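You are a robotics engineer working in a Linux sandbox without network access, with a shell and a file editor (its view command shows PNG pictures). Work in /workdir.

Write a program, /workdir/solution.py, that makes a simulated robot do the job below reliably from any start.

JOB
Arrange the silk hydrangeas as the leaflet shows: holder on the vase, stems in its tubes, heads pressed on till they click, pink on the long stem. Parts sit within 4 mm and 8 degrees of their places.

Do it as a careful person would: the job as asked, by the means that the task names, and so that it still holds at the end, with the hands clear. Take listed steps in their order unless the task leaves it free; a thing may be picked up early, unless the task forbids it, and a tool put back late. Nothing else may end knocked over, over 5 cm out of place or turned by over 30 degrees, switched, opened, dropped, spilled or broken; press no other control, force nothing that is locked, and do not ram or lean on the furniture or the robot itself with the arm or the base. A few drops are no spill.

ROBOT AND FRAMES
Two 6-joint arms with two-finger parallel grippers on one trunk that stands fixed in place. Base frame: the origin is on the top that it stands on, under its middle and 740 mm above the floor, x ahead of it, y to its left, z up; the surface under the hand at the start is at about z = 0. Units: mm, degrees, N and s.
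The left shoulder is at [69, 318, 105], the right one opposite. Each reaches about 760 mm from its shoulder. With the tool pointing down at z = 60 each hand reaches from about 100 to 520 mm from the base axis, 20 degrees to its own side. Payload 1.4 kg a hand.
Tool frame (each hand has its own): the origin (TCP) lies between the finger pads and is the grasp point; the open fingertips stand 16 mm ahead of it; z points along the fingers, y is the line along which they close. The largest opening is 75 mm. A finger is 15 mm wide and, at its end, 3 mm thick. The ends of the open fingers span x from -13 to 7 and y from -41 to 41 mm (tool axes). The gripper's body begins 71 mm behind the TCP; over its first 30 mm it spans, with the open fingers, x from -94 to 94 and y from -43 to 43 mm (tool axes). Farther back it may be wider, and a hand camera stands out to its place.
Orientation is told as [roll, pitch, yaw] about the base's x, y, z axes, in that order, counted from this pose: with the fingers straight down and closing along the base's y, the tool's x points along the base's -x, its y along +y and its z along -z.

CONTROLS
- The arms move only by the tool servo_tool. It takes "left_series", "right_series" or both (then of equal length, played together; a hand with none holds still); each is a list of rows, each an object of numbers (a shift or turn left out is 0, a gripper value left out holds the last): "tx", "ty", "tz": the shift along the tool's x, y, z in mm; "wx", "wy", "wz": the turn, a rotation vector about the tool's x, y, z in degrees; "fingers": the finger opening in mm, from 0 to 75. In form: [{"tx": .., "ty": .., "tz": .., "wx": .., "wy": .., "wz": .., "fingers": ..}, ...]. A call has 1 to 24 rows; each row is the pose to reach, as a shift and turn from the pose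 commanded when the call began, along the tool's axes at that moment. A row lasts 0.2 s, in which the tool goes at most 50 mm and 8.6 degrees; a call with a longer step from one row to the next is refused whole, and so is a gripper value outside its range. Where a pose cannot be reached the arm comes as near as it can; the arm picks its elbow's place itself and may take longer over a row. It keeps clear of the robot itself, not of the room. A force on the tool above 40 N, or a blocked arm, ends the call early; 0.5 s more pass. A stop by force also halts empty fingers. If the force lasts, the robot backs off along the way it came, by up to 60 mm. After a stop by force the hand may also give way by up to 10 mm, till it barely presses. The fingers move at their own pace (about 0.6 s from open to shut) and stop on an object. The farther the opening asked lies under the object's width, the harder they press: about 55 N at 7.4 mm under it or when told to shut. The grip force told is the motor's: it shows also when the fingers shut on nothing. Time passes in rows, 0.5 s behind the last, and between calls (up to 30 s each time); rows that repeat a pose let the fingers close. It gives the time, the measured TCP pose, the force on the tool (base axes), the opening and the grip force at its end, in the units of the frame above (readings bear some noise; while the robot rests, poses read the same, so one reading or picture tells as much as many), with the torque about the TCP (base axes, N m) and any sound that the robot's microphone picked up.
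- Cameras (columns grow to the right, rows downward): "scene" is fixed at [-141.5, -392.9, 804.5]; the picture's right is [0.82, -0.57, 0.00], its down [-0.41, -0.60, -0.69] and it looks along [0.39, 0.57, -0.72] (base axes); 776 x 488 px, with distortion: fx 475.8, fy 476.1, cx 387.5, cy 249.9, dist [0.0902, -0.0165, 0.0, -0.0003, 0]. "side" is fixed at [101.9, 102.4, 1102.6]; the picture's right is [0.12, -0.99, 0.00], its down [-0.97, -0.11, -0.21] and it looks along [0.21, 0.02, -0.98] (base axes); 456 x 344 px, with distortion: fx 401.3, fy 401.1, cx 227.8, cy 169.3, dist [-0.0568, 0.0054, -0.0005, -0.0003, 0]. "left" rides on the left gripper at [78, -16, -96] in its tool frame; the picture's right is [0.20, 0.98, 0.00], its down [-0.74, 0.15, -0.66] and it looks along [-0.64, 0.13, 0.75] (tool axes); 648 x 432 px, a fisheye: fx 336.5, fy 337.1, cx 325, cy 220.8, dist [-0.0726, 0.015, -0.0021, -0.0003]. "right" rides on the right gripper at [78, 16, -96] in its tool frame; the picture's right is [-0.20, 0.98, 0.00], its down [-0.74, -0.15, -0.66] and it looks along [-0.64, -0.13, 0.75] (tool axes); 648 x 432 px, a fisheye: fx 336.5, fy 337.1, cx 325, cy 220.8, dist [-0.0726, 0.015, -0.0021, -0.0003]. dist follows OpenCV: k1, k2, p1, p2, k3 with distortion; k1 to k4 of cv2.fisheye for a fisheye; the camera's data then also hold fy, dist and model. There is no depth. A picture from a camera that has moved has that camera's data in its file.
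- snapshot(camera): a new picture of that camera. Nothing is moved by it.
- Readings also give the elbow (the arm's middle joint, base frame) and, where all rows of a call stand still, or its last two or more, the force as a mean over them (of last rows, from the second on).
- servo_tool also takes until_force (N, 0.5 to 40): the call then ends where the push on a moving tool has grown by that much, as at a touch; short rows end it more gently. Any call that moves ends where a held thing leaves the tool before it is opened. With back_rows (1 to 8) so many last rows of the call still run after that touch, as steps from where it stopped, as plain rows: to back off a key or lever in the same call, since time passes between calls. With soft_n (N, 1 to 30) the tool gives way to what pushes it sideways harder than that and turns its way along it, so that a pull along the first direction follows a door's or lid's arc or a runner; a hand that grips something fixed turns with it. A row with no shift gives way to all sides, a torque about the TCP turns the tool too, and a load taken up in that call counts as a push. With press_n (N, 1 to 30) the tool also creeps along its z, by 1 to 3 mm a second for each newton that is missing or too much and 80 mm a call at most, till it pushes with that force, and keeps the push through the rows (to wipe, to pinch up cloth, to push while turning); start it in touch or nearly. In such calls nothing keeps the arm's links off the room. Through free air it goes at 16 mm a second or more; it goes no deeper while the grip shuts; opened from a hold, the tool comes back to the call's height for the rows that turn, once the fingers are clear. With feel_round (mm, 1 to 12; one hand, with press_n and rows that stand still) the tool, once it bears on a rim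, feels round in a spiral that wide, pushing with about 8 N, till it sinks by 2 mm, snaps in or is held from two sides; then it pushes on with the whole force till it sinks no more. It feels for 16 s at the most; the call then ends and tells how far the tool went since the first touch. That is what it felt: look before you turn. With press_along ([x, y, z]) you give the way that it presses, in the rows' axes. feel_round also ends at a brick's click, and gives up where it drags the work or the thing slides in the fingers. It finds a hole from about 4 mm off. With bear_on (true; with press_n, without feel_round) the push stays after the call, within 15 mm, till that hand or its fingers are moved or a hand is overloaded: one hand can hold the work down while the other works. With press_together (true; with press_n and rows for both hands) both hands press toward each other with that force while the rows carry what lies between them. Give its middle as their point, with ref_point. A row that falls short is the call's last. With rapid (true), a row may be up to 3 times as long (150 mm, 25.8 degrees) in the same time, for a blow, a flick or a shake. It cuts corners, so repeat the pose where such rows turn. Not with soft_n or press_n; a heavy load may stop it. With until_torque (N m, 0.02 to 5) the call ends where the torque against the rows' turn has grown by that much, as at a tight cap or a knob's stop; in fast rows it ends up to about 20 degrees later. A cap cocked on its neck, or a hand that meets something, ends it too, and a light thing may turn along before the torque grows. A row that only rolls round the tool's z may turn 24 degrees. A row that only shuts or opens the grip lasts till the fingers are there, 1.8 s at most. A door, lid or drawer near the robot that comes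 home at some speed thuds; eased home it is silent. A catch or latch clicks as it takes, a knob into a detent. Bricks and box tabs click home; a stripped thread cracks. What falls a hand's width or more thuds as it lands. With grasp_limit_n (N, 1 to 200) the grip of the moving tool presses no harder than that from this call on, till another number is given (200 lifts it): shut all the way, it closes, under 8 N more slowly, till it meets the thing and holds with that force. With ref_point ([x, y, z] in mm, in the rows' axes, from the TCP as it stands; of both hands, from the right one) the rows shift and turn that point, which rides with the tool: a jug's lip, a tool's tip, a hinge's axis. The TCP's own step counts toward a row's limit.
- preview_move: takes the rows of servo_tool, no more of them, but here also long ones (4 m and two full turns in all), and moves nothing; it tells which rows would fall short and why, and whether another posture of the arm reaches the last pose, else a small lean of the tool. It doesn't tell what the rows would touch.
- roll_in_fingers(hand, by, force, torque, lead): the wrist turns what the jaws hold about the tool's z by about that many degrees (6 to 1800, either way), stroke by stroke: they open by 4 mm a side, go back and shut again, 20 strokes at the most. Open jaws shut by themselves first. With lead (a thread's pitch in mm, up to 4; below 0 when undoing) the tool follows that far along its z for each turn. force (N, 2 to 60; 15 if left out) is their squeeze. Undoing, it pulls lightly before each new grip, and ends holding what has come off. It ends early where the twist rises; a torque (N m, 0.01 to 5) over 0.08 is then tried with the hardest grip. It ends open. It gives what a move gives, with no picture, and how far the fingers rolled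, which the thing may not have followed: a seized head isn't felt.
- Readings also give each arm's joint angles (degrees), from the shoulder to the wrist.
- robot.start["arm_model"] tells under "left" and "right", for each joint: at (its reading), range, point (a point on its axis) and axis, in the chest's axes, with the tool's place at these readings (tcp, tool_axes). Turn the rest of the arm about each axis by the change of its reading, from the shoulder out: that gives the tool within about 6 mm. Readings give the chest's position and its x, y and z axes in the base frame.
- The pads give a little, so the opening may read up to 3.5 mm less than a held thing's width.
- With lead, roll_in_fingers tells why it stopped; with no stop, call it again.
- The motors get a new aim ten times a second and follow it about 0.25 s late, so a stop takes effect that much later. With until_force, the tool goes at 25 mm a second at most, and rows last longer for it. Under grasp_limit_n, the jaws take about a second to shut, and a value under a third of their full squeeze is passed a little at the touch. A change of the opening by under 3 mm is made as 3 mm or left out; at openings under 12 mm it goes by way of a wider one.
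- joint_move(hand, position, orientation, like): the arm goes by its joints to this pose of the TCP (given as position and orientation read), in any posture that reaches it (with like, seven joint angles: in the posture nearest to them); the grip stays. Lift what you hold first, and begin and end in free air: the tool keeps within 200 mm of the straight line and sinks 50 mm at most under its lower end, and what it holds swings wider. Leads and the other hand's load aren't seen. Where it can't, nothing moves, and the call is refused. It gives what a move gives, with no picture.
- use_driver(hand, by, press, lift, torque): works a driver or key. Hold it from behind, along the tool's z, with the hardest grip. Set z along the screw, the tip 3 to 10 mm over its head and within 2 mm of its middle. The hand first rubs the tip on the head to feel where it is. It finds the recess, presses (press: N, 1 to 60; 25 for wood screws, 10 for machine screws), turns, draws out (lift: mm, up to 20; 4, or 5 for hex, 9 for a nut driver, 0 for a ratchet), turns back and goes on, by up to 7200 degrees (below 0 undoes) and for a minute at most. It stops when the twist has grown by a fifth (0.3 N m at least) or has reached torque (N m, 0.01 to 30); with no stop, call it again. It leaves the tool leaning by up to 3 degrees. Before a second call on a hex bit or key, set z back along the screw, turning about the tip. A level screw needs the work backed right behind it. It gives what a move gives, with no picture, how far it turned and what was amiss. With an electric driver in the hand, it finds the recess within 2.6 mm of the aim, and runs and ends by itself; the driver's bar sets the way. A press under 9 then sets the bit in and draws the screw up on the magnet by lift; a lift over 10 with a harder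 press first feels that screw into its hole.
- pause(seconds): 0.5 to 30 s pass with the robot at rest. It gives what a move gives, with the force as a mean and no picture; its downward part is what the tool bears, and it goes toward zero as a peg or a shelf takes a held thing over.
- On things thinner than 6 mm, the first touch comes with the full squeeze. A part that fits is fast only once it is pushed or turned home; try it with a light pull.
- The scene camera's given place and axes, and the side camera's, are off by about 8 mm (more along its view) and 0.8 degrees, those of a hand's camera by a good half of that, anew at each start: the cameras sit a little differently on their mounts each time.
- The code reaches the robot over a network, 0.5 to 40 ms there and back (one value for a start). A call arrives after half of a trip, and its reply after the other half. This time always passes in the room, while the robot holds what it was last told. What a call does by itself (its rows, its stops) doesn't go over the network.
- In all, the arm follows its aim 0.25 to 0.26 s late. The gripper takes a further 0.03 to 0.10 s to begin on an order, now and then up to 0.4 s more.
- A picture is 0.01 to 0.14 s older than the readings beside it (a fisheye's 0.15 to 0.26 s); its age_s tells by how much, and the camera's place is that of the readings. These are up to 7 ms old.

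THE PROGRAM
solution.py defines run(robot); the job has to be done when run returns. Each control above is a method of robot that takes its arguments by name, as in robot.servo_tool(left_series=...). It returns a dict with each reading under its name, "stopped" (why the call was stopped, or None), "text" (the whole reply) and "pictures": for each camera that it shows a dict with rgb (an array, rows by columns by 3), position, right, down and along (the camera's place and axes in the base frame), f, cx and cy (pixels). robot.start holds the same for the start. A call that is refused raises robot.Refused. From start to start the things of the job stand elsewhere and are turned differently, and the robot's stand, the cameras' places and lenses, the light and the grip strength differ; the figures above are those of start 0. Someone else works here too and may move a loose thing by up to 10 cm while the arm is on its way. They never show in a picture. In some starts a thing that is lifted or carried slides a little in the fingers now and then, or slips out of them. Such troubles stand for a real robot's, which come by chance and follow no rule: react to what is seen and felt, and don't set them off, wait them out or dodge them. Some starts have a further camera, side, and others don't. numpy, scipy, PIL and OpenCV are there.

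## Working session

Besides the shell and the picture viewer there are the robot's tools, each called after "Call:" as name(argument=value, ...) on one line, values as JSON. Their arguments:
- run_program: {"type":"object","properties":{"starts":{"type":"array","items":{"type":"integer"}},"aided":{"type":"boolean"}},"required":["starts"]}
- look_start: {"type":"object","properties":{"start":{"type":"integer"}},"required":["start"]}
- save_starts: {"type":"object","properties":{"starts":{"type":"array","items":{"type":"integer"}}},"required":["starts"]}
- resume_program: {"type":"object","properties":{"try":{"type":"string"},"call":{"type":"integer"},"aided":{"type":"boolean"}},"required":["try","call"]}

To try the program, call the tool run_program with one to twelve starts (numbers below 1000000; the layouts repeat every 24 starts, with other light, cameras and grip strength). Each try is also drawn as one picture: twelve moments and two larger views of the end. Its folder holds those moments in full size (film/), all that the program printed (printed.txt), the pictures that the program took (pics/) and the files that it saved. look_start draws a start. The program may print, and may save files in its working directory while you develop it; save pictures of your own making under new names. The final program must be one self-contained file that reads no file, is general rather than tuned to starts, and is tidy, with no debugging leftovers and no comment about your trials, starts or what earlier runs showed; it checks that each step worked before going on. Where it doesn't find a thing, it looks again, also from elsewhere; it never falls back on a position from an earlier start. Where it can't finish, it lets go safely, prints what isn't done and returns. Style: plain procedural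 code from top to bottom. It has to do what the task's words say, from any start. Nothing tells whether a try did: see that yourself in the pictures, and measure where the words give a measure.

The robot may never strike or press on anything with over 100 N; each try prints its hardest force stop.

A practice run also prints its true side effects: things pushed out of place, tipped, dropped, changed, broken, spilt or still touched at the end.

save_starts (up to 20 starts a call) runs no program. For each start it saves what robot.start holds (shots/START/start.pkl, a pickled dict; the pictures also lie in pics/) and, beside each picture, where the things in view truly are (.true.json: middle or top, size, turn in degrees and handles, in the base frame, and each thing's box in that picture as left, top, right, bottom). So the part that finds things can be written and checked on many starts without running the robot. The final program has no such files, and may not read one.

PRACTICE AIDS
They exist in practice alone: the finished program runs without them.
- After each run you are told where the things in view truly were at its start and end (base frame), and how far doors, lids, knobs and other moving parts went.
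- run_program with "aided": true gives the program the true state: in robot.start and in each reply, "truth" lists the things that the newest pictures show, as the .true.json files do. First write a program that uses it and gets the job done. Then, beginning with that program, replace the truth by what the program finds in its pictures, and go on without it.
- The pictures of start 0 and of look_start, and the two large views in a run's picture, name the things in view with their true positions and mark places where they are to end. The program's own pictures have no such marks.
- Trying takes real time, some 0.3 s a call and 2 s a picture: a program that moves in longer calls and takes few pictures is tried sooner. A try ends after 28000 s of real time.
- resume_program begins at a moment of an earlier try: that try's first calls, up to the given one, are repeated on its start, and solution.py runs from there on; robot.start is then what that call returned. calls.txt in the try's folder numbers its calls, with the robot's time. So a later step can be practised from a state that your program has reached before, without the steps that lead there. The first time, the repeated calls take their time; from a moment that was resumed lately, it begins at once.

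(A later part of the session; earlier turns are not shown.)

```bash
cd /workdir; cat src/00_head.py src/10_geom.py src/20_arm.py
```

```text
"""Arranges the silk hydrangeas: holder on the vase, stems in its tubes, heads on the stems.

The hands first look over the table and calibrate both arms from those pictures. Each part is then
found by its colour, measured by its outline, picked up by whichever arm can bring it to its place,
and lined up there while the other hand watches from the side.

Lengths are in mm and angles in degrees. A pose is a 4 x 4 matrix; most functions take stacks.
"""
from types import SimpleNamespace as Record

import cv2
import numpy as np
from numpy.linalg import inv, norm
from scipy import ndimage, sparse
from scipy.sparse.linalg import spsolve
from scipy.spatial.transform import Rotation

UP = np.array([0.0, 0.0, 1.0])
world = Record()
dice = np.random.default_rng(1)


class Setback(Exception):
    """A step did not work out; it may be tried again."""


# ---------------------------------------------------------------- poses

def unit(v):
    return v / (norm(v, axis=-1, keepdims=True) + 1e-12)


def dot(a, b):
    return (a * b).sum(-1)


def angle(a, b):
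    return np.degrees(np.arccos(np.clip(dot(unit(a), unit(b)), -1, 1)))


def heading(azimuth, elevation=0.0):
    a, e = np.broadcast_arrays(np.radians(azimuth), np.radians(elevation))
    return np.stack([np.cos(a) * np.cos(e), np.sin(a) * np.cos(e), np.sin(e)], -1)


def shift(x=0.0, y=0.0, z=0.0):
    offset = np.stack(np.broadcast_arrays(x, y, z), -1)
    pose = np.tile(np.eye(4), offset.shape[:-1] + (1, 1))
    pose[..., :3, 3] = offset
    return pose


def spin(axis, degrees):
    """A turn about the axis "x", "y" or "z"."""
    i, j = {"x": (1, 2), "y": (2, 0), "z": (0, 1)}[axis]
    a = np.radians(degrees)
    pose = np.tile(np.eye(4), np.shape(a) + (1, 1))
    pose[..., i, i] = pose[..., j, j] = np.cos(a)
    pose[..., j, i], pose[..., i, j] = np.sin(a), -np.sin(a)
    return pose


def turn_of(pose):
    """The turn about z."""
    return np.degrees(np.arctan2(pose[1, 0], pose[0, 0]))


def from_step(step):
    """The pose for a shift and a rotation vector."""
    step = np.asarray(step, float)
    pose = shift(*np.moveaxis(step[..., :3], -1, 0))
    turn = Rotation.from_rotvec(step[..., 3:].reshape(-1, 3), degrees=True)
    pose[..., :3, :3] = turn.as_matrix().reshape(step.shape[:-1] + (3, 3))
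    return pose


def to_step(pose):
    turn = Rotation.from_matrix(pose[..., :3, :3].reshape(-1, 3, 3)).as_rotvec(degrees=True)
    return np.concatenate([pose[..., :3, 3], turn.reshape(pose.shape[:-2] + (3,))], -1)


def frame(origin, z, toward_x):
    z = unit(np.asarray(z, float))
    y = unit(np.cross(z, toward_x))
    columns = np.stack(np.broadcast_arrays(np.cross(y, z), y, z, origin), -1)
    pose = np.tile(np.eye(4), columns.shape[:-2] + (1, 1))
    pose[..., :3, :] = columns
    return pose


def carry(pose, points):
    """Points (rows) given in the axes of a pose, told in the base frame."""
    return points @ np.swapaxes(pose[..., :3, :3], -1, -2) + pose[..., None, :3, 3]


def lifted(pose, offset):
    """The pose moved by an offset along the base's axes."""
    return shift(*np.moveaxis(np.asarray(offset, float), -1, 0)) @ pose


# ---------------------------------------------------------------- the arms

LOWEST = np.array([-148.0, -88, 22, -88, -84, -118])
HIGHEST = np.array([148.0, 118, 175, 88, 84, 118])
TOOL = spin("y", 180) @ shift(44, 0, 166.3)
LAG = np.array([(-.36, -1.1, -.92, -.85, -.58, -.55), (.38, .84, .7, .78, .58, .55)])  # command less angle, either way
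STIFFNESS = np.radians([80, 80, 80, 10, 10, 10])  # N m per degree
PLAY = np.array([0.17, 0.1, 0.1, 0.1, 0.09, 0.08])
WEIGHTS = [(link, centre, -9.81 * kg * UP) for link, centre, kg in (
    (1, (0, 0, 132), 1.3), (2, (122, 0, 30), 0.9), (3, (0, 0, -37), 0.45), (4, (0, 0, 0), 0.35),
    (5, (-39, 0, -106), 0.8))]

# An arm's calibration: joint offsets, sag per N m, play, camera mount and foot; usual values, spread.
USUAL = np.array([[0] * 6, [0, .04, .04, .2, .6, .05], [.17, .1, .1, .1, .13, .08], [0] * 6, [0] * 6])
SPREAD = np.array([[1.5, 1, 1, 2.5, 2.5, 2.5], [.01, .02, .02, .2, .3, .2], [.03] * 6,
                   [5, 5, 5, .35, .35, .35], [2.5, 2.5, 2.5, .3, .3, .01]])


def new_arm(name):
    side = 1 if name == "left" else -1
    mount = frame([78.2, -16.2 * side, -96.35], [-0.6422, 0.1333 * side, 0.7549],
                  [0.2031 * side, 0.9792, 0])
    return Record(name=name, side=side, home=shift(60, 300 * side, 105), mount=mount,
                  calibration=USUAL.astype(float), q=None, sent=None, pull=np.zeros(6), lag=LAG.copy(),
                  droop=np.zeros(6), adrift=True, held=None, claim=np.zeros((0, 4)))


def links(q):
    """Poses of the turret, upper arm, forearm, two wrist links and tool, from the arm's foot."""
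    turret = spin("z", q[..., 0])
    upper = turret @ shift(20) @ spin("y", q[..., 1])
    fore = upper @ shift(0, 0, 264) @ spin("y", q[..., 2] - 90)
    wrist = fore @ shift(245, 0, 60) @ spin("y", q[..., 3] - 90)
    palm = wrist @ shift(0, 0, -74) @ spin("x", -q[..., 4])
    return turret, upper, fore, wrist, palm, palm @ spin("z", -q[..., 5]) @ TOOL


def solve_joints(foot, tool):
    """The joint angles for a tool pose; NaN where it is too far off."""
    flange = inv(foot) @ tool @ inv(TOOL)
    turret = np.degrees(np.arctan2(flange[..., 1, 3], flange[..., 0, 3]))
    m = spin("z", -turret) @ flange
    pitch = np.arctan2(m[..., 0, 2], m[..., 2, 2])
    out, up = m[..., 0, 3] - 20 + 74 * np.sin(pitch), m[..., 2, 3] + 74 * np.cos(pitch)
    fore = np.hypot(245, 60)
    cosine = (out ** 2 + up ** 2 - 264 ** 2 - fore ** 2) / (2 * 264 * fore)
    bend = np.arccos(np.where(abs(cosine) <= 1, cosine, np.nan))
    shoulder = np.arctan2(out, up) - np.arctan2(fore * np.sin(bend), 264 + fore * np.cos(bend))
    elbow = bend + np.arctan2(60, 245)
    return np.degrees(np.stack([
        np.radians(turret), shoulder, elbow, pitch + np.pi - shoulder - elbow,
        np.arcsin(np.clip(m[..., 1, 2], -1, 1)), -np.arctan2(m[..., 1, 0], m[..., 1, 1])], -1))


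def joint_torques(q, loads):
    """What forces put on each joint, in N m. Each load names its link, a point in that link's axes and a force."""
    poses = turret, upper, fore, wrist, palm, tool = links(q)
    places = [link[..., :3, 3] for link in (turret, upper, fore, wrist, palm, palm)]
    axes = [UP, upper[..., :3, 1], fore[..., :3, 1], wrist[..., :3, 1], -palm[..., :3, 0], tool[..., :3, 2]]
    torques = np.zeros(q.shape)
    for link, point, force in loads:
        point = carry(poses[link], np.asarray(point)[..., None, :])[..., 0, :]
        for j in range(link + 1):
            torques[..., j] += dot(np.cross(point - places[j], force), axes[j]) / 1000
    return torques


def misreading(calibration, q, pull):
    """True joint angles less the read ones. Weight, or else the last motion, takes up a joint's play."""
    offset, sag, play = np.moveaxis(calibration, -2, 0)[:3]
    torque = joint_torques(q, WEIGHTS)
    return offset + sag * torque + play * np.tanh(25 * torque - 2 * pull)


def lead_for(q, point, direction):
    """How far each joint's command has to lead to push with one newton at a point of the tool."""
    return joint_torques(q, [(5, point, direction)]) / STIFFNESS


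def foot_of(arm):
    return arm.home @ from_step(arm.calibration[4])


def true_joints(arm):
    return arm.q + misreading(arm.calibration, arm.q, arm.pull)


def tool_at(arm, q):
    return foot_of(arm) @ links(q)[-1]


def joints_for(arm, tool):
    return solve_joints(foot_of(arm), tool)


def leeway(arm, q):
    """How far the true joint angles are from the nearest limit, or from bringing the hand over the turret's axis."""
    motors, pitches = q - arm.calibration[0], np.radians(np.cumsum(q[..., 1:4], -1))
    out = np.sin(pitches) @ [264, 245, 74] - 60 * np.cos(pitches[..., 1]) + 20
    return np.nan_to_num(np.minimum(np.minimum(motors - LOWEST, HIGHEST - motors).min(-1), out / 4 - 10), nan=-99)


def tool_of(arm):
    return tool_at(arm, true_joints(arm))


def other(arm):
    return world.arms[world.arms[0] is arm]


def take_readings(reply):
    """Notes each arm's motor angles, and at which end of its play each joint rests."""
    world.readings = reply
    for arm in world.arms:
        tool = shift(*reply[arm.name + "_position"])
        tool[:3, :3] = Rotation.from_euler("xyz", reply[arm.name + "_orientation"], degrees=True).as_matrix()
        tool = tool @ spin("y", 180)
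        read = np.delete(np.array(reply[arm.name + "_joint angles"], float), 2) - [0, 0, 0, 0, 90, 0]
        read[[0, 4, 5]] *= -arm.side
        solved = solve_joints(arm.home, tool)
        q = np.where(abs(solved - read) < 0.2, (solved + read) / 2, read)
        if arm.q is not None:
            arm.pull = np.clip(arm.pull + (q - arm.q) / PLAY, -1, 1)
        arm.q, arm.sent = q, q if arm.sent is None else arm.sent
        arm.width = reply[arm.name + "_gripper_width"]


def send(arm, path, fingers=None, preview=False, **options):
    """Plays a list of motor angles, one row each."""
    for first in range(0, len(path), 24):
        part = np.array(path[first:first + 24])
        steps = to_step(inv(links(arm.sent)[-1]) @ links(part)[-1])
        rows = [dict(zip(("tx", "ty", "tz", "wx", "wy", "wz"), step.tolist())) for step in steps]
        series = {arm.name + "_series": rows if fingers is None else [dict(row, fingers=fingers) for row in rows]}
        try:
            if preview and "fall short" in world.robot.preview_move(**series)["text"]:
                raise Setback(f"the {arm.name} arm cannot go that way")
            reply = world.robot.servo_tool(**series, **options)
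        except world.robot.Refused as refusal:
            raise Setback(f"the {arm.name} arm refused a move: {refusal}")
        if arm.held is not None and is_head(arm.held.kind):
            arm.held.clicked |= any(sound in str(reply.get("heard")) for sound in ("snap", "click"))
        cut_short = reply["stopped"] or "out of reach" in reply["text"]
        arm.sent = None if cut_short else part[-1]
        take_readings(reply)
        if cut_short:
            arm.adrift = True
            raise Setback(f"the {arm.name} arm was stopped: {reply['stopped'] or 'out of reach'}")


def reset_command(arm):
    """Rows count from the last command, which is unknown after a stop. A move to the pose read makes it known."""
    position, orientation, like = (world.readings[f"{arm.name}_{name}"]
                                   for name in ("position", "orientation", "joint angles"))
    try:
        reply = world.robot.joint_move(hand=arm.name, position=position, orientation=orientation, like=like)
    except world.robot.Refused:
        return
    arm.sent, arm.adrift = arm.q, False
    take_readings(reply)


def hold(arm, rows=3, **options):
    send(arm, [arm.sent] * rows, **options)


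def sweep(arm, corners, pace=32.0, settle=0):
    """Moves through true joint angles, straight in joint space and at most pace mm a row."""
    path, start = [], arm.sent
    for corner in corners:
        end = np.clip(corner - misreading(arm.calibration, corner, 0), LOWEST, HIGHEST)
        tools = links(np.linspace(start, end, 21))[-1]
        steps = to_step(inv(tools[:-1]) @ tools[1:])
        effort = 20 * max(norm(steps[:, :3], axis=1).max(), 4.2 * norm(steps[:, 3:], axis=1).max())
        share = np.linspace(0, 1, int(1.3 * effort / pace) + 3)[1:, None]
        path += list(start + (end - start) * (share - 0.3 * np.sin(2 * np.pi * share) / (2 * np.pi)))
        start = end
    send(arm, path + [start] * settle, preview=True)
```

```bash
cd /workdir; cat src/25_body.py src/50_path.py
```

```text
# ---------------------------------------------------------------- the room the arms take up

# Balls (x, y, z, radius). A finger's y counts from its pad; its first five balls are the tip.
FINGER_BALLS = np.array(
    [(x, 1.5, 13, 3.2) for x in (-3, 3.5)] + [(x, 2.2, 5, 4.5) for x in (-11, -4, 3)]
    + [(x, 3.2, -6, 6) for x in (-17, -8, 1.5)] + [(x, 6, -20, 8.5) for x in (-25, -13, -1)]
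    + [(x, 10, -38, 12) for x in (-36, -20, -4)] + [(x, 12, -59, 16) for x in (-80, -56, -32, -8)])
PALM_BALLS = np.array(
    [(x, y, -82, 21) for x in (-78, -44, -10) for y in (-27, 0, 27)] + [(-44, 0, z, 35) for z in (-112, -150)])
WRIST_BALLS = np.array([(0, 0, -4, 50), (0, 0, -64, 38), (65, 0, -70, 40)])
FORE_BALLS = np.array([(0, 5, 0, 52), (24, 38, 44, 47), (-15, 0, 58, 42)] + [(x, 0, 55, 42) for x in (75, 135, 195)])
UPPER_BALLS = np.array([(0, 0, z, 44) for z in (0, 50, 105, 160, 215)])
TURRET_BALLS = np.array([(-5, 0, -80, 50), (10, 10, -28, 48), (-35, 0, -43, 35)])
MAST_BALLS = np.array([(35 - 0.17 * z, 0, z, 52 if z < 100 else 36) for z in range(20, 700, 45)])
TRUNK_COUNT = len(UPPER_BALLS) + len(TURRET_BALLS)


def carry_balls(pose, balls):
    centres = carry(pose, balls[:, :3])
    return np.concatenate([centres, np.broadcast_to(balls[:, 3:], centres.shape[:-1] + (1,))], -1)


def hand_balls(arm, width):
    """The gripper and its camera, in the tool's axes; the ten fingertip balls come first."""
    finger = FINGER_BALLS + [0, width / 2, 0, 0]
    fingers = np.stack([finger, finger * [1, -1, 1, 1]], 1).reshape(-1, 4)
    camera = carry(arm.mount @ from_step(arm.calibration[3]), np.array([(0, 0, -10)]))[0]
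    bracket = np.linspace([-10, 0, -122, 10], [*camera, 10], 6)[1:-1]
    return np.vstack([fingers, PALM_BALLS, bracket, [*camera, 20]])


def arm_balls(arm, q, width):
    """The whole arm at true joint angles, from the fingertips to the foot."""
    turret, upper, fore, wrist, _, tool = (foot_of(arm) @ link for link in links(q))
    return np.concatenate([carry_balls(tool, hand_balls(arm, width)), carry_balls(wrist, WRIST_BALLS),
                           carry_balls(fore, FORE_BALLS), carry_balls(upper, UPPER_BALLS),
                           carry_balls(turret, TURRET_BALLS)], -2)


def gaps(balls, others):
    """For each ball, the distance from its surface to that of the nearest of the others."""
    a, b = balls[..., :3], others[..., :3]
    squares = dot(a, a)[..., None] - 2 * a @ np.swapaxes(b, -1, -2) + dot(b, b)[..., None, :]
    return (np.sqrt(np.maximum(squares, 0)) - others[..., None, :, 3]).min(-1, initial=999) - balls[..., 3]


# ---------------------------------------------------------------- free ways

FLOOR = 10.0  # just over the boards that the parts come on
REST, PARK = np.array([(0.0, -5, 100, 60, 0, 0), (25, -30, 80, 80, 0, 0)])


def surroundings(arm, skip=(), parked=False):
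    """A set of balls for each thing that the arm has to keep off, but for the table and the leaflet.

    The other arm counts where it is and where it is about to go, or else as parked.
    """
    idle = other(arm)
    partner = arm_balls(idle, mirrored(idle, PARK) if parked else true_joints(idle), idle.width)
    things = [partner + [0, 0, 0, 5], idle.claim, MAST_BALLS + [0, 0, 0, 10], world.sockets]
    return things + [balls_of(part) for part in known_parts()
                     if part is not arm.held and not any(part is s for s in skip)]


def floor():
    """The height that the hands keep above; it is greater while a part's place is unknown."""
    return FLOOR if sum(part.pose is not None or part.clicked for part in world.parts) == 8 else 112.0


def leaflet_gaps(balls):
    """The leaflet counts as a wedge behind its sloping face."""
    across, _, off = np.moveaxis(carry(inv(world.leaflet.pose), balls[..., :3]), -1, 0)
    outside = np.stack([off, abs(across) - world.leaflet.half_width, balls[..., 2] - world.leaflet.top], -1)
    return norm(np.maximum(outside, 0), axis=-1) + np.minimum(outside.max(-1), 0) - balls[..., 3]


def behind_leaflet(points, eyes):
    """Whether the leaflet's face stands between points and eyes."""
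    across, _, normal, middle = world.leaflet.pose[:3].T
    near, far = (dot(end - middle, normal)[..., None] for end in (eyes, points))
    cut = eyes + (points - eyes) * near / (near - far + 1e-9)
    within = (abs(dot(cut - middle, across)) < world.leaflet.half_width) & (cut[..., 2] < world.leaflet.top)
    return within & (near * far < 0)[..., 0]


def clearances(arm, q, width, around, lowest, load=None):
    """At each posture, the free distances from the floor, the leaflet and the arm's own trunk, and from each thing
    around for the trunk, the rest of the arm and the load. Fingertips may come 10 mm nearer to the floor."""
    balls = arm_balls(arm, q, width)
    limbs, trunk = balls[..., :-TRUNK_COUNT, :], balls[..., -TRUNK_COUNT:, :]
    held = carry_balls(tool_at(arm, q), np.zeros((0, 4)) if load is None else load)
    moving = np.concatenate([limbs, held], -2)
    hand = np.concatenate([limbs[..., :-len(WRIST_BALLS) - len(FORE_BALLS), :], held], -2)
    height = moving[..., 2] - moving[..., 3] - lowest
    height[..., :10] += 10
    free = [height, leaflet_gaps(moving), gaps(hand, trunk) - 8]
    for thing in around:
        free += [gaps(trunk, thing) + 30, gaps(limbs, thing), gaps(held, thing)]
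    return np.stack([each.min(-1, initial=999) for each in free], -1)


def load_of(arm):
    return None if arm.held is None else carry_balls(arm.held.pose, arm.held.kind.balls)


def find_way(arm, goal, margin=22.0):
    """Corners of a high, free way in joint space; near its ends it may keep as little room as they have."""
    start, around, load = true_joints(arm), surroundings(arm), load_of(arm)
    weights, offset = np.array([7, 7, 6, 4, 3.5, 2.5]), arm.calibration[0]
    ends = clearances(arm, np.array([start, goal]), arm.width, around, floor(), load) - 2
    if ends[1].min() < -8:
        return None
    heights, best, found = tool_at(arm, np.array([start, goal]))[:, 2, 3] - 12, None, 0
    for attempt in range(900):
        shares = np.sort(dice.uniform(0, 1, min(attempt, 1 + attempt % 2)))[:, None]
        reach = min(0.15 + attempt / 150, 1) * np.array([20, 25, 25, 35, 25, 30])
        vias = start + shares * (goal - start) + reach * (dice.normal(size=(len(shares), 6)) - [0, .6, 0, .3, 0, 0])
        corners = np.vstack([start, np.clip(vias, LOWEST + 4 + offset, HIGHEST - 4 + offset), goal])
        along = np.r_[0, np.cumsum(norm(np.diff(corners, axis=0) * weights, axis=1) + 1e-6)]
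        if best is not None and along[-1] > best[0]:
            found += 0.1
        else:
            for spacing in (90, 12):
                marks = np.linspace(0, along[-1], int(along[-1] / spacing) + 3)
                way = np.stack([np.interp(marks, along, column) for column in corners.T], 1)
                gone = np.c_[marks, along[-1] - marks]
                if (leeway(arm, way).min() < min(leeway(arm, way[[0, -1]]).min(), 3) - 1
                        or np.any(tool_at(arm, way)[:, 2, 3] < (heights + 0.25 * gone).min(1).clip(0, 140))
                        or np.any(clearances(arm, way, arm.width, around, floor(), load)
                                  < (ends + 0.08 * gone[..., None]).min(1).clip(None, margin))):
                    break
            else:
                best, found = (along[-1], corners[1:]), found + (1 if attempt else 9)
        if found >= 3:
            break


def follow(arm, way, settle=4):
    sweep(arm, way, 32.0 if arm.held is None else 24.0, settle)


def travel(arm, goal, settle=4):
    way = None if np.isnan(goal).any() else find_way(arm, goal)
    if way is None:
        raise Setback(f"the {arm.name} arm has no free way")
    follow(arm, way, settle)


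def mirrored(arm, q):
    return q * [arm.side, 1, 1, 1, arm.side, arm.side]


def park(arm):
    if abs(true_joints(arm) - mirrored(arm, PARK)).max() > 4:
        travel(arm, mirrored(arm, PARK), settle=0)
    if arm.adrift:
        reset_command(arm)


def make_room(arm, postures):
    """Keeps the other arm off some postures of this one. Returns whether it could stay where it is."""
    idle, claim = other(arm), arm_balls(arm, postures, arm.width + 20).reshape(-1, 4)
    stays = gaps(arm_balls(idle, true_joints(idle), idle.width), claim).min() > 17
    if not stays:
        park(idle)
    arm.claim = claim
    return stays


# ---------------------------------------------------------------- fine moves

JOINT_SETS = np.arange(1, 64)[:, None] >> np.arange(6) & 1
FIRMEST = 27  # newtons


def errors_and_slopes(arm, grip, goal):
    """How far a frame that rides with the tool is off its goal, and how each joint changes that."""
    errors = to_step(inv(goal) @ tool_at(arm, true_joints(arm) + 0.01 * np.eye(7, 6, -1)) @ grip)
    return errors[0], (errors[1:] - errors[0]) / 0.01


def nudge(arm, grip, goal, weights):
    """One step against friction. As each joint lands a little off, only those that are worth it move."""
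    errors, slopes = (weights * x for x in errors_and_slopes(arm, grip, goal))
    options = JOINT_SETS[:, :, None] * slopes
    moves = -np.linalg.solve(options @ options.swapaxes(1, 2) + 0.08 * np.eye(6), options @ errors[:, None])[..., 0]
    left = errors + moves @ slopes
    move = moves[np.argmin(dot(left, left) + JOINT_SETS @ (0.12 ** 2 * dot(slopes, slopes)))]
    way, start, q = np.sign(move), arm.q, true_joints(arm) + move
    slot = (way > 0).astype(int), np.arange(6)
    lag = arm.droop + np.where(way == 0, 0.7 * (arm.sent - start - arm.droop), arm.lag[slot])
    motors = np.where(way == 0, start, q - misreading(arm.calibration, q, way))
    shares = np.linspace(0, 1, 2 + int(abs(move).max()))[:, None]
    send(arm, np.clip(np.vstack([start + shares * (motors - start), motors]) + lag, LOWEST, HIGHEST))
    short = abs(way) * (motors - arm.q)
    arm.lag[slot] = np.clip(arm.lag[slot] + 0.2 * short.clip(-0.3, 0.3), LAG[slot] - 0.4, LAG[slot] + 0.4)
    arm.droop = np.clip(arm.droop + 0.7 * (short - short.clip(-0.25, 0.25)), -1.5, 1.5)


def creep(arm, grip, goal, pace=10.0, within=1.2):
    """Brings a frame that rides with the tool straight to its goal, minding the way across its z the most.

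    Returns how far it has stayed off.
    """
    start = tool_of(arm) @ grip
    whole, weights = to_step(inv(start) @ goal), np.array([1, 1, 0.45, 0.5, 0.5, 0.35])
    count = int(max(norm(whole[:3]), 2 * norm(whole[3:])) / pace) + 1
    for k in range(1, count + 1):
        stage = start @ from_step(whole * k / count)
        for _ in range(5):
            nudge(arm, grip, stage, weights)
            off = to_step(inv(stage) @ tool_of(arm) @ grip)
            if norm(off * weights) < (within if k == count else within + 0.2 * pace):
                break
        else:
            if norm(off[:3]) > 3:
                break
    return to_step(inv(goal) @ tool_of(arm) @ grip)


def press(arm, point, direction):
    """Gives ever firmer pushes at a point of the tool, until one is heard to click.

    The joints give unequally, so each is led by its share of the load, and what strays aside is taken back.
    """
    line = frame(carry(tool_of(arm), point[None])[0], direction, heading(0))
    grip, base, lead = inv(tool_of(arm)) @ line, arm.q, lead_for(arm.q, point, direction)
    slopes, resting = errors_and_slopes(arm, grip, line)[1], 0
    make_room(arm, true_joints(arm) + np.outer([0, 0.5, 1], FIRMEST * lead))
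    for force in range(3, FIRMEST + 1, 3):
        before, resting = resting, min(force, 9)
        loads = np.r_[before:force:1.5, force, force, force:resting:-3, resting]
        send(arm, np.clip(base + loads[:, None] * lead, LOWEST, HIGHEST))
        off = to_step(inv(line) @ tool_of(arm) @ grip)
        if arm.held.clicked or norm(off[:2]) > 8 or off[2] > 9 + 0.5 * force:
            break
        base = base - np.linalg.solve(slopes.T, off * [0.5, 0.5, 0, 0.3, 0.3, 0.3])
    send(arm, np.linspace(arm.sent, arm.q, 6)[1:])
```

```bash
cd /workdir; cat src/60_survey.py src/65_look.py src/70_plan.py
```

```text
# ---------------------------------------------------------------- the first look round

ROUND = np.array([  # postures of the left arm that cover its side of the table and work every joint
    (30, 25, 65, 65, -25, -100), (65, 0, 110, 65, 45, -105), (45, -30, 115, 80, 10, 35), (70, -5, 90, 80, 0, 80),
    (55, 20, 65, 80, 5, 85), (35, 30, 55, 50, 15, 70), (50, -5, 120, 15, 35, 85), (-20, -5, 120, 20, 40, 100),
    (-35, -30, 95, 80, 5, 70), (-60, -20, 125, 75, -40, 75), (-60, -15, 135, 0, -30, 55), (-40, 25, 55, 80, 5, -50),
    (-20, 15, 55, 80, -20, -30), (-45, 0, 115, 20, -45, -85), (-60, -25, 100, 70, -10, -85),
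    (-50, -20, 130, 30, 20, -95), REST])


def set_up(robot):
    """Until the table has been seen, the hands stay high and well short of where a leaflet may stand."""
    world.robot, world.arms = robot, [new_arm("left"), new_arm("right")]
    world.parts, world.sockets = [], np.zeros((0, 4))
    world.leaflet = Record(pose=frame([435, 0, 0], heading(180, 34), [0, -1, 0]), half_width=999, top=300)
    take_readings(robot.start)


def look_round():
    for arm in world.arms:
        sweep(arm, [np.r_[arm.q[0], REST[1:]]])
        hold(arm, 1, fingers=0)
        travel(arm, REST)
        reset_command(arm)
    views = []
    for arm in world.arms:
        for posture in ROUND:
            travel(arm, mirrored(arm, posture))
            views.append(snapshot(arm))
        arm.sample = views[-1]
    return views


# ---------------------------------------------------------------- taking a closer look

def viewpoints(arm, points, axes, eyes, nearest):
    """Postures and their costs, best first, from which a hand with shut fingers sees the points well:
    from near, across the axes (columns), and from another side than the given eyes do."""
    count, middle = 3000, points.mean(0)
    ways = heading(dice.uniform(0, 360, count), dice.uniform(0, 75, count))
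    ranges = nearest * dice.uniform(1, 1.7, count) ** 2
    cameras = (frame(middle + ways * ranges[:, None], -ways, dice.normal(size=(count, 3)))
               @ spin("x", dice.uniform(-22, 0, count)) @ spin("y", dice.uniform(-25, 25, count)))
    q = joints_for(arm, cameras @ inv(arm.mount @ from_step(arm.calibration[3])))
    pixels = project(arm.sample, carry(arm.sample.camera @ inv(cameras), points))
    good = (leeway(arm, q) > 5) & pick(cv2.erode(np.uint8(arm.sample.clear), np.ones((41, 41))), pixels).all(1)
    q, ways, ranges, cameras = q[good], ways[good], ranges[good], cameras[good]
    known = 0.1 * np.eye(3) + sum((np.eye(3) - np.outer(unit(eye - middle), unit(eye - middle)))
                                  * (200 / norm(eye - middle)) ** 2 for eye in eyes)
    blur = inv(known + (np.eye(3) - ways[:, :, None] * ways[:, None]) * (200 / ranges[:, None, None]) ** 2)
    costs = np.sqrt(np.trace(blur, axis1=1, axis2=2)) + ranges / 200 + 2 * ((ways @ axes.reshape(3, -1)) ** 4).sum(1)
    costs += abs(q - true_joints(arm)).max(1) / 250
    around = surroundings(arm)
    best = np.argsort(costs)[:300]
    eyes, screens = cameras[best, :3, 3], broadened(np.vstack(around)) * [1, 1, 1, 1.15]
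    costs[best] += 3 * np.mean([hidden(eyes, point, [], screens) | behind_leaflet(point, eyes) for point in points], 0)
    best = best[clearances(arm, q[best], 0, around, floor()).min(1) > 24]
    return sorted(((costs[k], arm, q[k]) for k in best), key=lambda option: option[0])


def shut_fingers(arm):
    """Shuts an empty hand, but not while a part may lie between its fingers."""
    if arm.width > 2:
        if gaps(arm_balls(arm, true_joints(arm), 0), np.vstack(surroundings(arm)[3:])).min() < 2:
            park(arm)
        hold(arm, 1, fingers=0)


def look(arms, points, axes=np.zeros(3), views=(), nearest=140):
    """Takes a picture of the points that adds the most to the given ones, with one of the arms."""
    eyes = [view.camera[:3, 3] for view in views]
    for farther in (1, 1.2, 1.4):
        options = [option for arm in arms for option in viewpoints(arm, points, axes, eyes, nearest * farther)[:3]]
        for _, arm, q in sorted(options, key=lambda option: option[0]):
            shut_fingers(arm)
            way = find_way(arm, q)
            if way is not None:
                follow(arm, way)
                return snapshot(arm)
        for arm in arms:
            park(arm)
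    raise Setback("no hand gets a clear view")


def free_arms():
    return [arm for arm in world.arms if arm.held is None]


def look_at(part, count=2):
    """New pictures of a part, from different sides."""
    kind, pose, views = part.kind, pose_of(part), []
    points = carry(pose, kind.sights)
    for _ in range(count):
        views.append(look(free_arms(), points, pose[:3, 2] * (0.3 if kind is VASE else 1), views, 160))
    return views


def lose(part):
    """Notes that a part is no longer where it was thought to be."""
    part.place = core_of(part)
    if part.arm is not None:
        part.arm.held = None
    part.pose = part.arm = None


def locate(part):
    """Looks at a loose part. If it is not where it was, looks round there, and then all over the table."""
    views = [] if part.pose is None else look_at(part)
    if views and confirm(part, views):
        return
    if views:
        lose(part)
    cells = MAP[::10, ::10].reshape(-1, 3)
    cells = dice.permutation(cells[on_table(cells, 60) & (cells[:, 0] > 150) & (cells[:, 0] < 560)])
    distances, seen = 0 if part.place is None else norm(cells - part.place * [1, 1, 0], axis=1), np.zeros(len(cells))
    for attempt in range(10):
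        spot = cells[np.argmin(seen + distances / 250)]
        seen += norm(cells - spot, axis=1) < 140
        for _ in range(2):
            views = views[-7:] + [look(free_arms(), spot + ring(6, 80, 20, 0)[:, :3], views=views[-1:], nearest=250)]
        if search(part, views, part.place if attempt < 3 else None) > 0.25 and confirm(part, look_at(part)):
            return
        part.pose = None
    raise Setback(f"the {part.kind.name} is not to be seen")


def locate_vase():
    """Once the holder is on the vase, the two and all that is in them can only have been moved as one."""
    vase, holder = world.parts[:2]
    if not holder.done:
        return locate(vase)
    if confirm(holder, look_at(holder), 8):
        return
    posy = [(part, inv(vase.pose) @ part.pose) for part in known_parts() if part.done or part is vase]
    whole = Record(balls=np.vstack([carry_balls(pose, part.kind.balls) for part, pose in posy]), core=VASE.core,
                   colours=np.concatenate([part.kind.colours for part, _ in posy]), colour=PURPLE, bulk=VASE.bulk,
                   freedom=(1, 1, 0, 0, 0, 1))
    views, place = [], vase.pose
    for _ in range(3):
        views.append(look(free_arms(), carry(place, ring(6, 110, 0, 0)[:, :3]), views=views, nearest=280))
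    for part, _ in posy:
        part.pose = None
    guesses = place @ from_step(dice.uniform(-1, 1, (600, 6)) * [110, 110, 0, 0, 0, 40])
    found, score = best_pose(whole, guesses, evidence(vase, views), 12)
    for part, pose in posy:
        part.pose = (found if score > 0.2 else place) @ pose


def take_stock(survey):
    """Calibrates the arms, finds the leaflet, the table and all parts, and tells the stems apart."""
    find_leaflet(calibrate(survey), survey)
    map_table(survey)
    for kind in (VASE, HOLDER, PINK_HEAD, WHITE_HEAD, WHITE_HEAD, SHORT_STEM, SHORT_STEM, SHORT_STEM):
        part = Record(kind=kind, pose=None, place=None, arm=None, tried=[], clicked=False, done=False)
        world.parts.append(part)
        if search(part, survey) < 0.28:
            part.pose = None
        elif kind is VASE:
            measure([part], showing(part.pose[:3, 3], survey), 3)
            level(part, survey)
    survey.clear()
    for part in world.parts:
        if part.pose is None:
            locate(part)
    stems, lengths = world.parts[-3:], []
    for stem in stems:
        locate(stem)
        top = carry_balls(stem.pose, np.array([(0, 0, z, 3) for z in range(106, 130, 5)]))
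        views = [look(free_arms(), top[:, :3], stem.pose[:3, 2], stem.views)] + stem.views
        lengths.append(agreement(LONG_STEM, top, LONG_STEM.colours[:5], evidence(stem, views), 1.5))
    stems[np.argmax(lengths)].kind = LONG_STEM


# ---------------------------------------------------------------- choosing how to hold a part

STAND_OFF, APPROACH = 60.0, 22.0  # of the hand from a part, and of a part from the mouth of its place


def grips(kind, pose, count):
    """Random poses of a kind in the tool's axes, and what speaks against each."""
    roll, lean, twist, aside = dice.uniform(0, 360, count), dice.uniform(-100, 100, count), 0, np.ones(count)
    if kind.bloom:
        held, depth, twist = shift(z=kind.bloom), np.zeros(count), dice.uniform(-70, 70, count)
        costs = (twist / 60) ** 2
    elif kind is HOLDER:
        held, depth, costs = dice.choice(TUBES, count) @ shift(z=-9), dice.uniform(2, 8, count), 0
    else:
        along, depth = dice.uniform(58, min(kind.length - 20, 100), count), dice.uniform(3, 10, count)
        held, aside, costs = shift(z=along), dice.uniform(-3, 4, count), (along - 60) / 40
        costs += 1.5 * (lean > -55) * (lean < 25) * (kind.length - along < 50)  # the collar lies between the pads
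        level = np.degrees(np.arctan2(pose[2, 1], pose[2, 0])) + 180 * (roll > 180) + dice.normal(0, 5, count)
        roll = np.where(dice.random(count) < 0.3, level, roll)
    tools = held @ spin("z", roll) @ spin("y", 180 + lean) @ spin("z", twist) @ shift(aside)
    tips = carry_balls(pose @ tools, hand_balls(world.arms[0], kind.opening)[:10])
    sunk = ground_under(kind, pose) - (tips[..., 2] - tips[..., 3]).min(1)
    depth = np.maximum(depth, (sunk - 0.5) / np.maximum(-(pose @ tools)[:, 2, 2], 0.2))
    costs += np.where(depth < 14, ((depth - 4) / 7) ** 2 + ((aside - 1) / 5) ** 2, np.inf)
    return inv(tools @ shift(z=-depth)), costs


def ground_under(kind, pose):
    """The height of what a part rests on, or of a board if it is higher up."""
    balls = carry_balls(pose, kind.balls)
    return np.minimum((balls[..., 2] - balls[..., 3]).min(-1), FLOOR + 5)


def seats(part, count):
    """Random poses in which the part sits in its place, and what speaks against each."""
    seat = part.support.pose @ part.seat
    if is_head(part.kind):
        tilts = dice.uniform(0, 5, count) * (dice.random(count) < 0.5)
        turns = spin("z", dice.uniform(0, 360, (2, count)))
        return seat @ turns[0] @ spin("y", tilts) @ turns[1], (tilts / 3) ** 2
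    if part.kind is HOLDER:  # one tube leans away from the robot, as in the leaflet
        turns = dice.normal(size=count) * 20
        seat = frame(seat[:3, 3], seat[:3, 2], heading(0)) @ spin("z", 120 * dice.integers(3, size=count))
        return seat @ spin("z", turns), (turns / 12) ** 2
    anyhow = dice.random(count) < 0.3  # the leaves point outward, or else the stem is turned afterwards
    turns = np.where(anyhow, dice.uniform(-180, 180, count), 0)
    return seat @ spin("z", turns), anyhow * (5 + abs(turns) / 60)


def resting_places(part, count):
    """Random poses just above free spots of the table, in which the part would stay."""
    spots = np.c_[dice.uniform(170, 480, 3000), dice.uniform(-550, 550, 3000), np.full(3000, 30), np.zeros(3000)]
    spots = spots[on_table(spots[:, :3], 70) & (gaps(spots, np.vstack(surroundings(world.arms[0], [part])[2:])) > 65)]
    spots = dice.choice(spots[:, :3], count)
    turns = spin("z", dice.uniform(0, 360, (2, count)))
    poses = turns[0] @ (spin("y", 64) @ turns[1] if is_head(part.kind) else spin("y", part.kind.lean))
    balls = carry_balls(poses, part.kind.balls)
    spots[:, 2] = FLOOR - (balls[..., 2] - balls[..., 3]).min(1)
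    spots[:, :2] -= carry(poses, part.kind.core[None, :3])[:, 0, :2]
    return lifted(poses, spots), norm(spots - core_of(part), axis=1) / 300


def way_out(pose):
    """A part that stands, perhaps in or on another, goes along its axis; one that lies goes straight up."""
    return np.where(pose[..., 2:3, 2] > 0.85, pose[..., :3, 2], UP)


def stations(grip, pose, rise):
    """The tool's poses at a part, drawn back from it, and with the part raised."""
    tool = pose @ inv(grip)
    return np.stack([tool, tool @ shift(z=-STAND_OFF), lifted(tool, rise * way_out(pose))], -3)


def room_at(arm, part, pose, q):
    """The least free distance for taking or leaving a part at a pose, with the arm at its stations."""
    q, around = np.concatenate([q, (q[:, :1] + q[:, 1:2]) / 2], 1), surroundings(arm, [part], parked=True)
    return clearances(arm, q, part.kind.opening, around, ground_under(part.kind, pose)[:, None, None] + 6).min((1, 2))


def room_in_hand(arm, kind, grip):
    """The least free distance between a part and the open hand that comes to take it."""
    own = carry_balls(grip, kind.balls)
    room = np.min([gaps(hand_balls(arm, kind.opening) - [0, 0, back, 0], own).min(-1) for back in (0, 12, 25)], 0)
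    fits = gaps(hand_balls(arm, kind.thickness + 9), own).min(-1) > -1
    return np.where(fits & (gaps(hand_balls(arm, 0) - [0, 0, STAND_OFF, 0], own).min(-1) > 6), room + 3, -1)


def reach(arm, kind, grip, pose):
    """The joint angles at the stations, and their least distance from a limit."""
    q = joints_for(arm, stations(grip, pose, kind.depth + APPROACH))
    return q, leeway(arm, q).min(1)


def choose(part, pose, goals, goal_costs, strict=3.0):
    """The best arm, grip and goal for a part that lies at a pose, or that is held if the pose is None."""
    kind, count, best = part.kind, len(goals), None
    for arm in world.arms if pose is not None else [part.arm]:
        grip, costs, ends = np.broadcast_to(part.pose, goals.shape), goal_costs, [goals]
        if pose is not None:
            grip, costs = grips(kind, pose, count)
            for failed in (plan for plan in part.tried if plan.arm is arm):
                costs += 1.5 * np.exp(-(norm(to_step(inv(failed.grip) @ grip), axis=1) / 25) ** 2)
            usable = np.flatnonzero((reach(arm, kind, grip, pose)[1] > strict) & (costs < np.inf))
            if len(usable) == 0:
                continue
            picks = dice.choice(usable, count)
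            grip, costs, ends = grip[picks], costs[picks] + goal_costs, [goals, np.broadcast_to(pose, goals.shape)]
        q, free = zip(*(reach(arm, kind, grip, end) for end in ends))
        free = np.min(free, 0)
        if is_head(kind):  # a push leads the joints' commands on
            lead = lead_for(q[0][:, 0], grip[:, :3, 3], -goals[:, :3, 2])
            free, costs = np.minimum(free, leeway(arm, q[0][:, 0] + 18 * lead) + 3), costs + dot(lead, lead) / 2
        costs = costs + 8 / (free.clip(0) + 1) + 0.6 * (grip[:, 0, 3] < 0)
        order = np.argsort(np.where(free > strict, costs, np.inf))[:np.sum(free > strict)]
        order = order[(np.arange(len(order)) < 500) | (dice.random(len(order)) * len(order) < 2000)]
        neighbours = np.vstack(surroundings(arm, [part, part.support], parked=True))
        for batch in (order[k:k + 100] for k in range(0, len(order), 100)):
            if best is not None and costs[batch[0]] + 1.2 > best.cost:
                break
            rooms = [room_at(arm, part, end[batch], joints[batch]) for end, joints in zip(ends, q)]
            rooms.append(gaps(carry_balls(goals[batch], kind.balls), neighbours).min(1))
            rooms += [] if pose is None else [room_in_hand(arm, kind, grip[batch])]
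            totals = costs[batch] + sum(np.where(room > 0.6 * strict, 6 / (1 + room.clip(0)), np.inf) for room in rooms)
            if totals.min() < (np.inf if best is None else best.cost):
                k = batch[totals.argmin()]
                best = Record(arm=arm, grip=grip[k], goal=goals[k], cost=totals.min())
    return best


def stopover(part, dearest=np.inf):
    """A plan to lay the part down so that it can be taken from there to its place, or None."""
    best = None
    for attempt in range(12):
        plan = choose(part, part.pose if part.arm is None else None, *resting_places(part, 1500))
        onward = plan and choose(part, plan.goal, *seats(part, 8000))
        if onward and max(plan.cost, onward.cost) < dearest:
            best, dearest = plan, max(plan.cost, onward.cost)
        if best is not None and dearest < 4 + attempt:
            break
    return best


def plan_for(part):
    """How to take a loose part: straight to its place, unless that is cramped and a stopover is easier."""
    plan = choose(part, part.pose, *seats(part, 20000))
    if plan is None or plan.cost > 5:
        plan = stopover(part, np.inf if plan is None else plan.cost - 1) or plan
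    if plan is None:
        raise Setback(f"no grip brings the {part.kind.name} to its place")
    return plan
```

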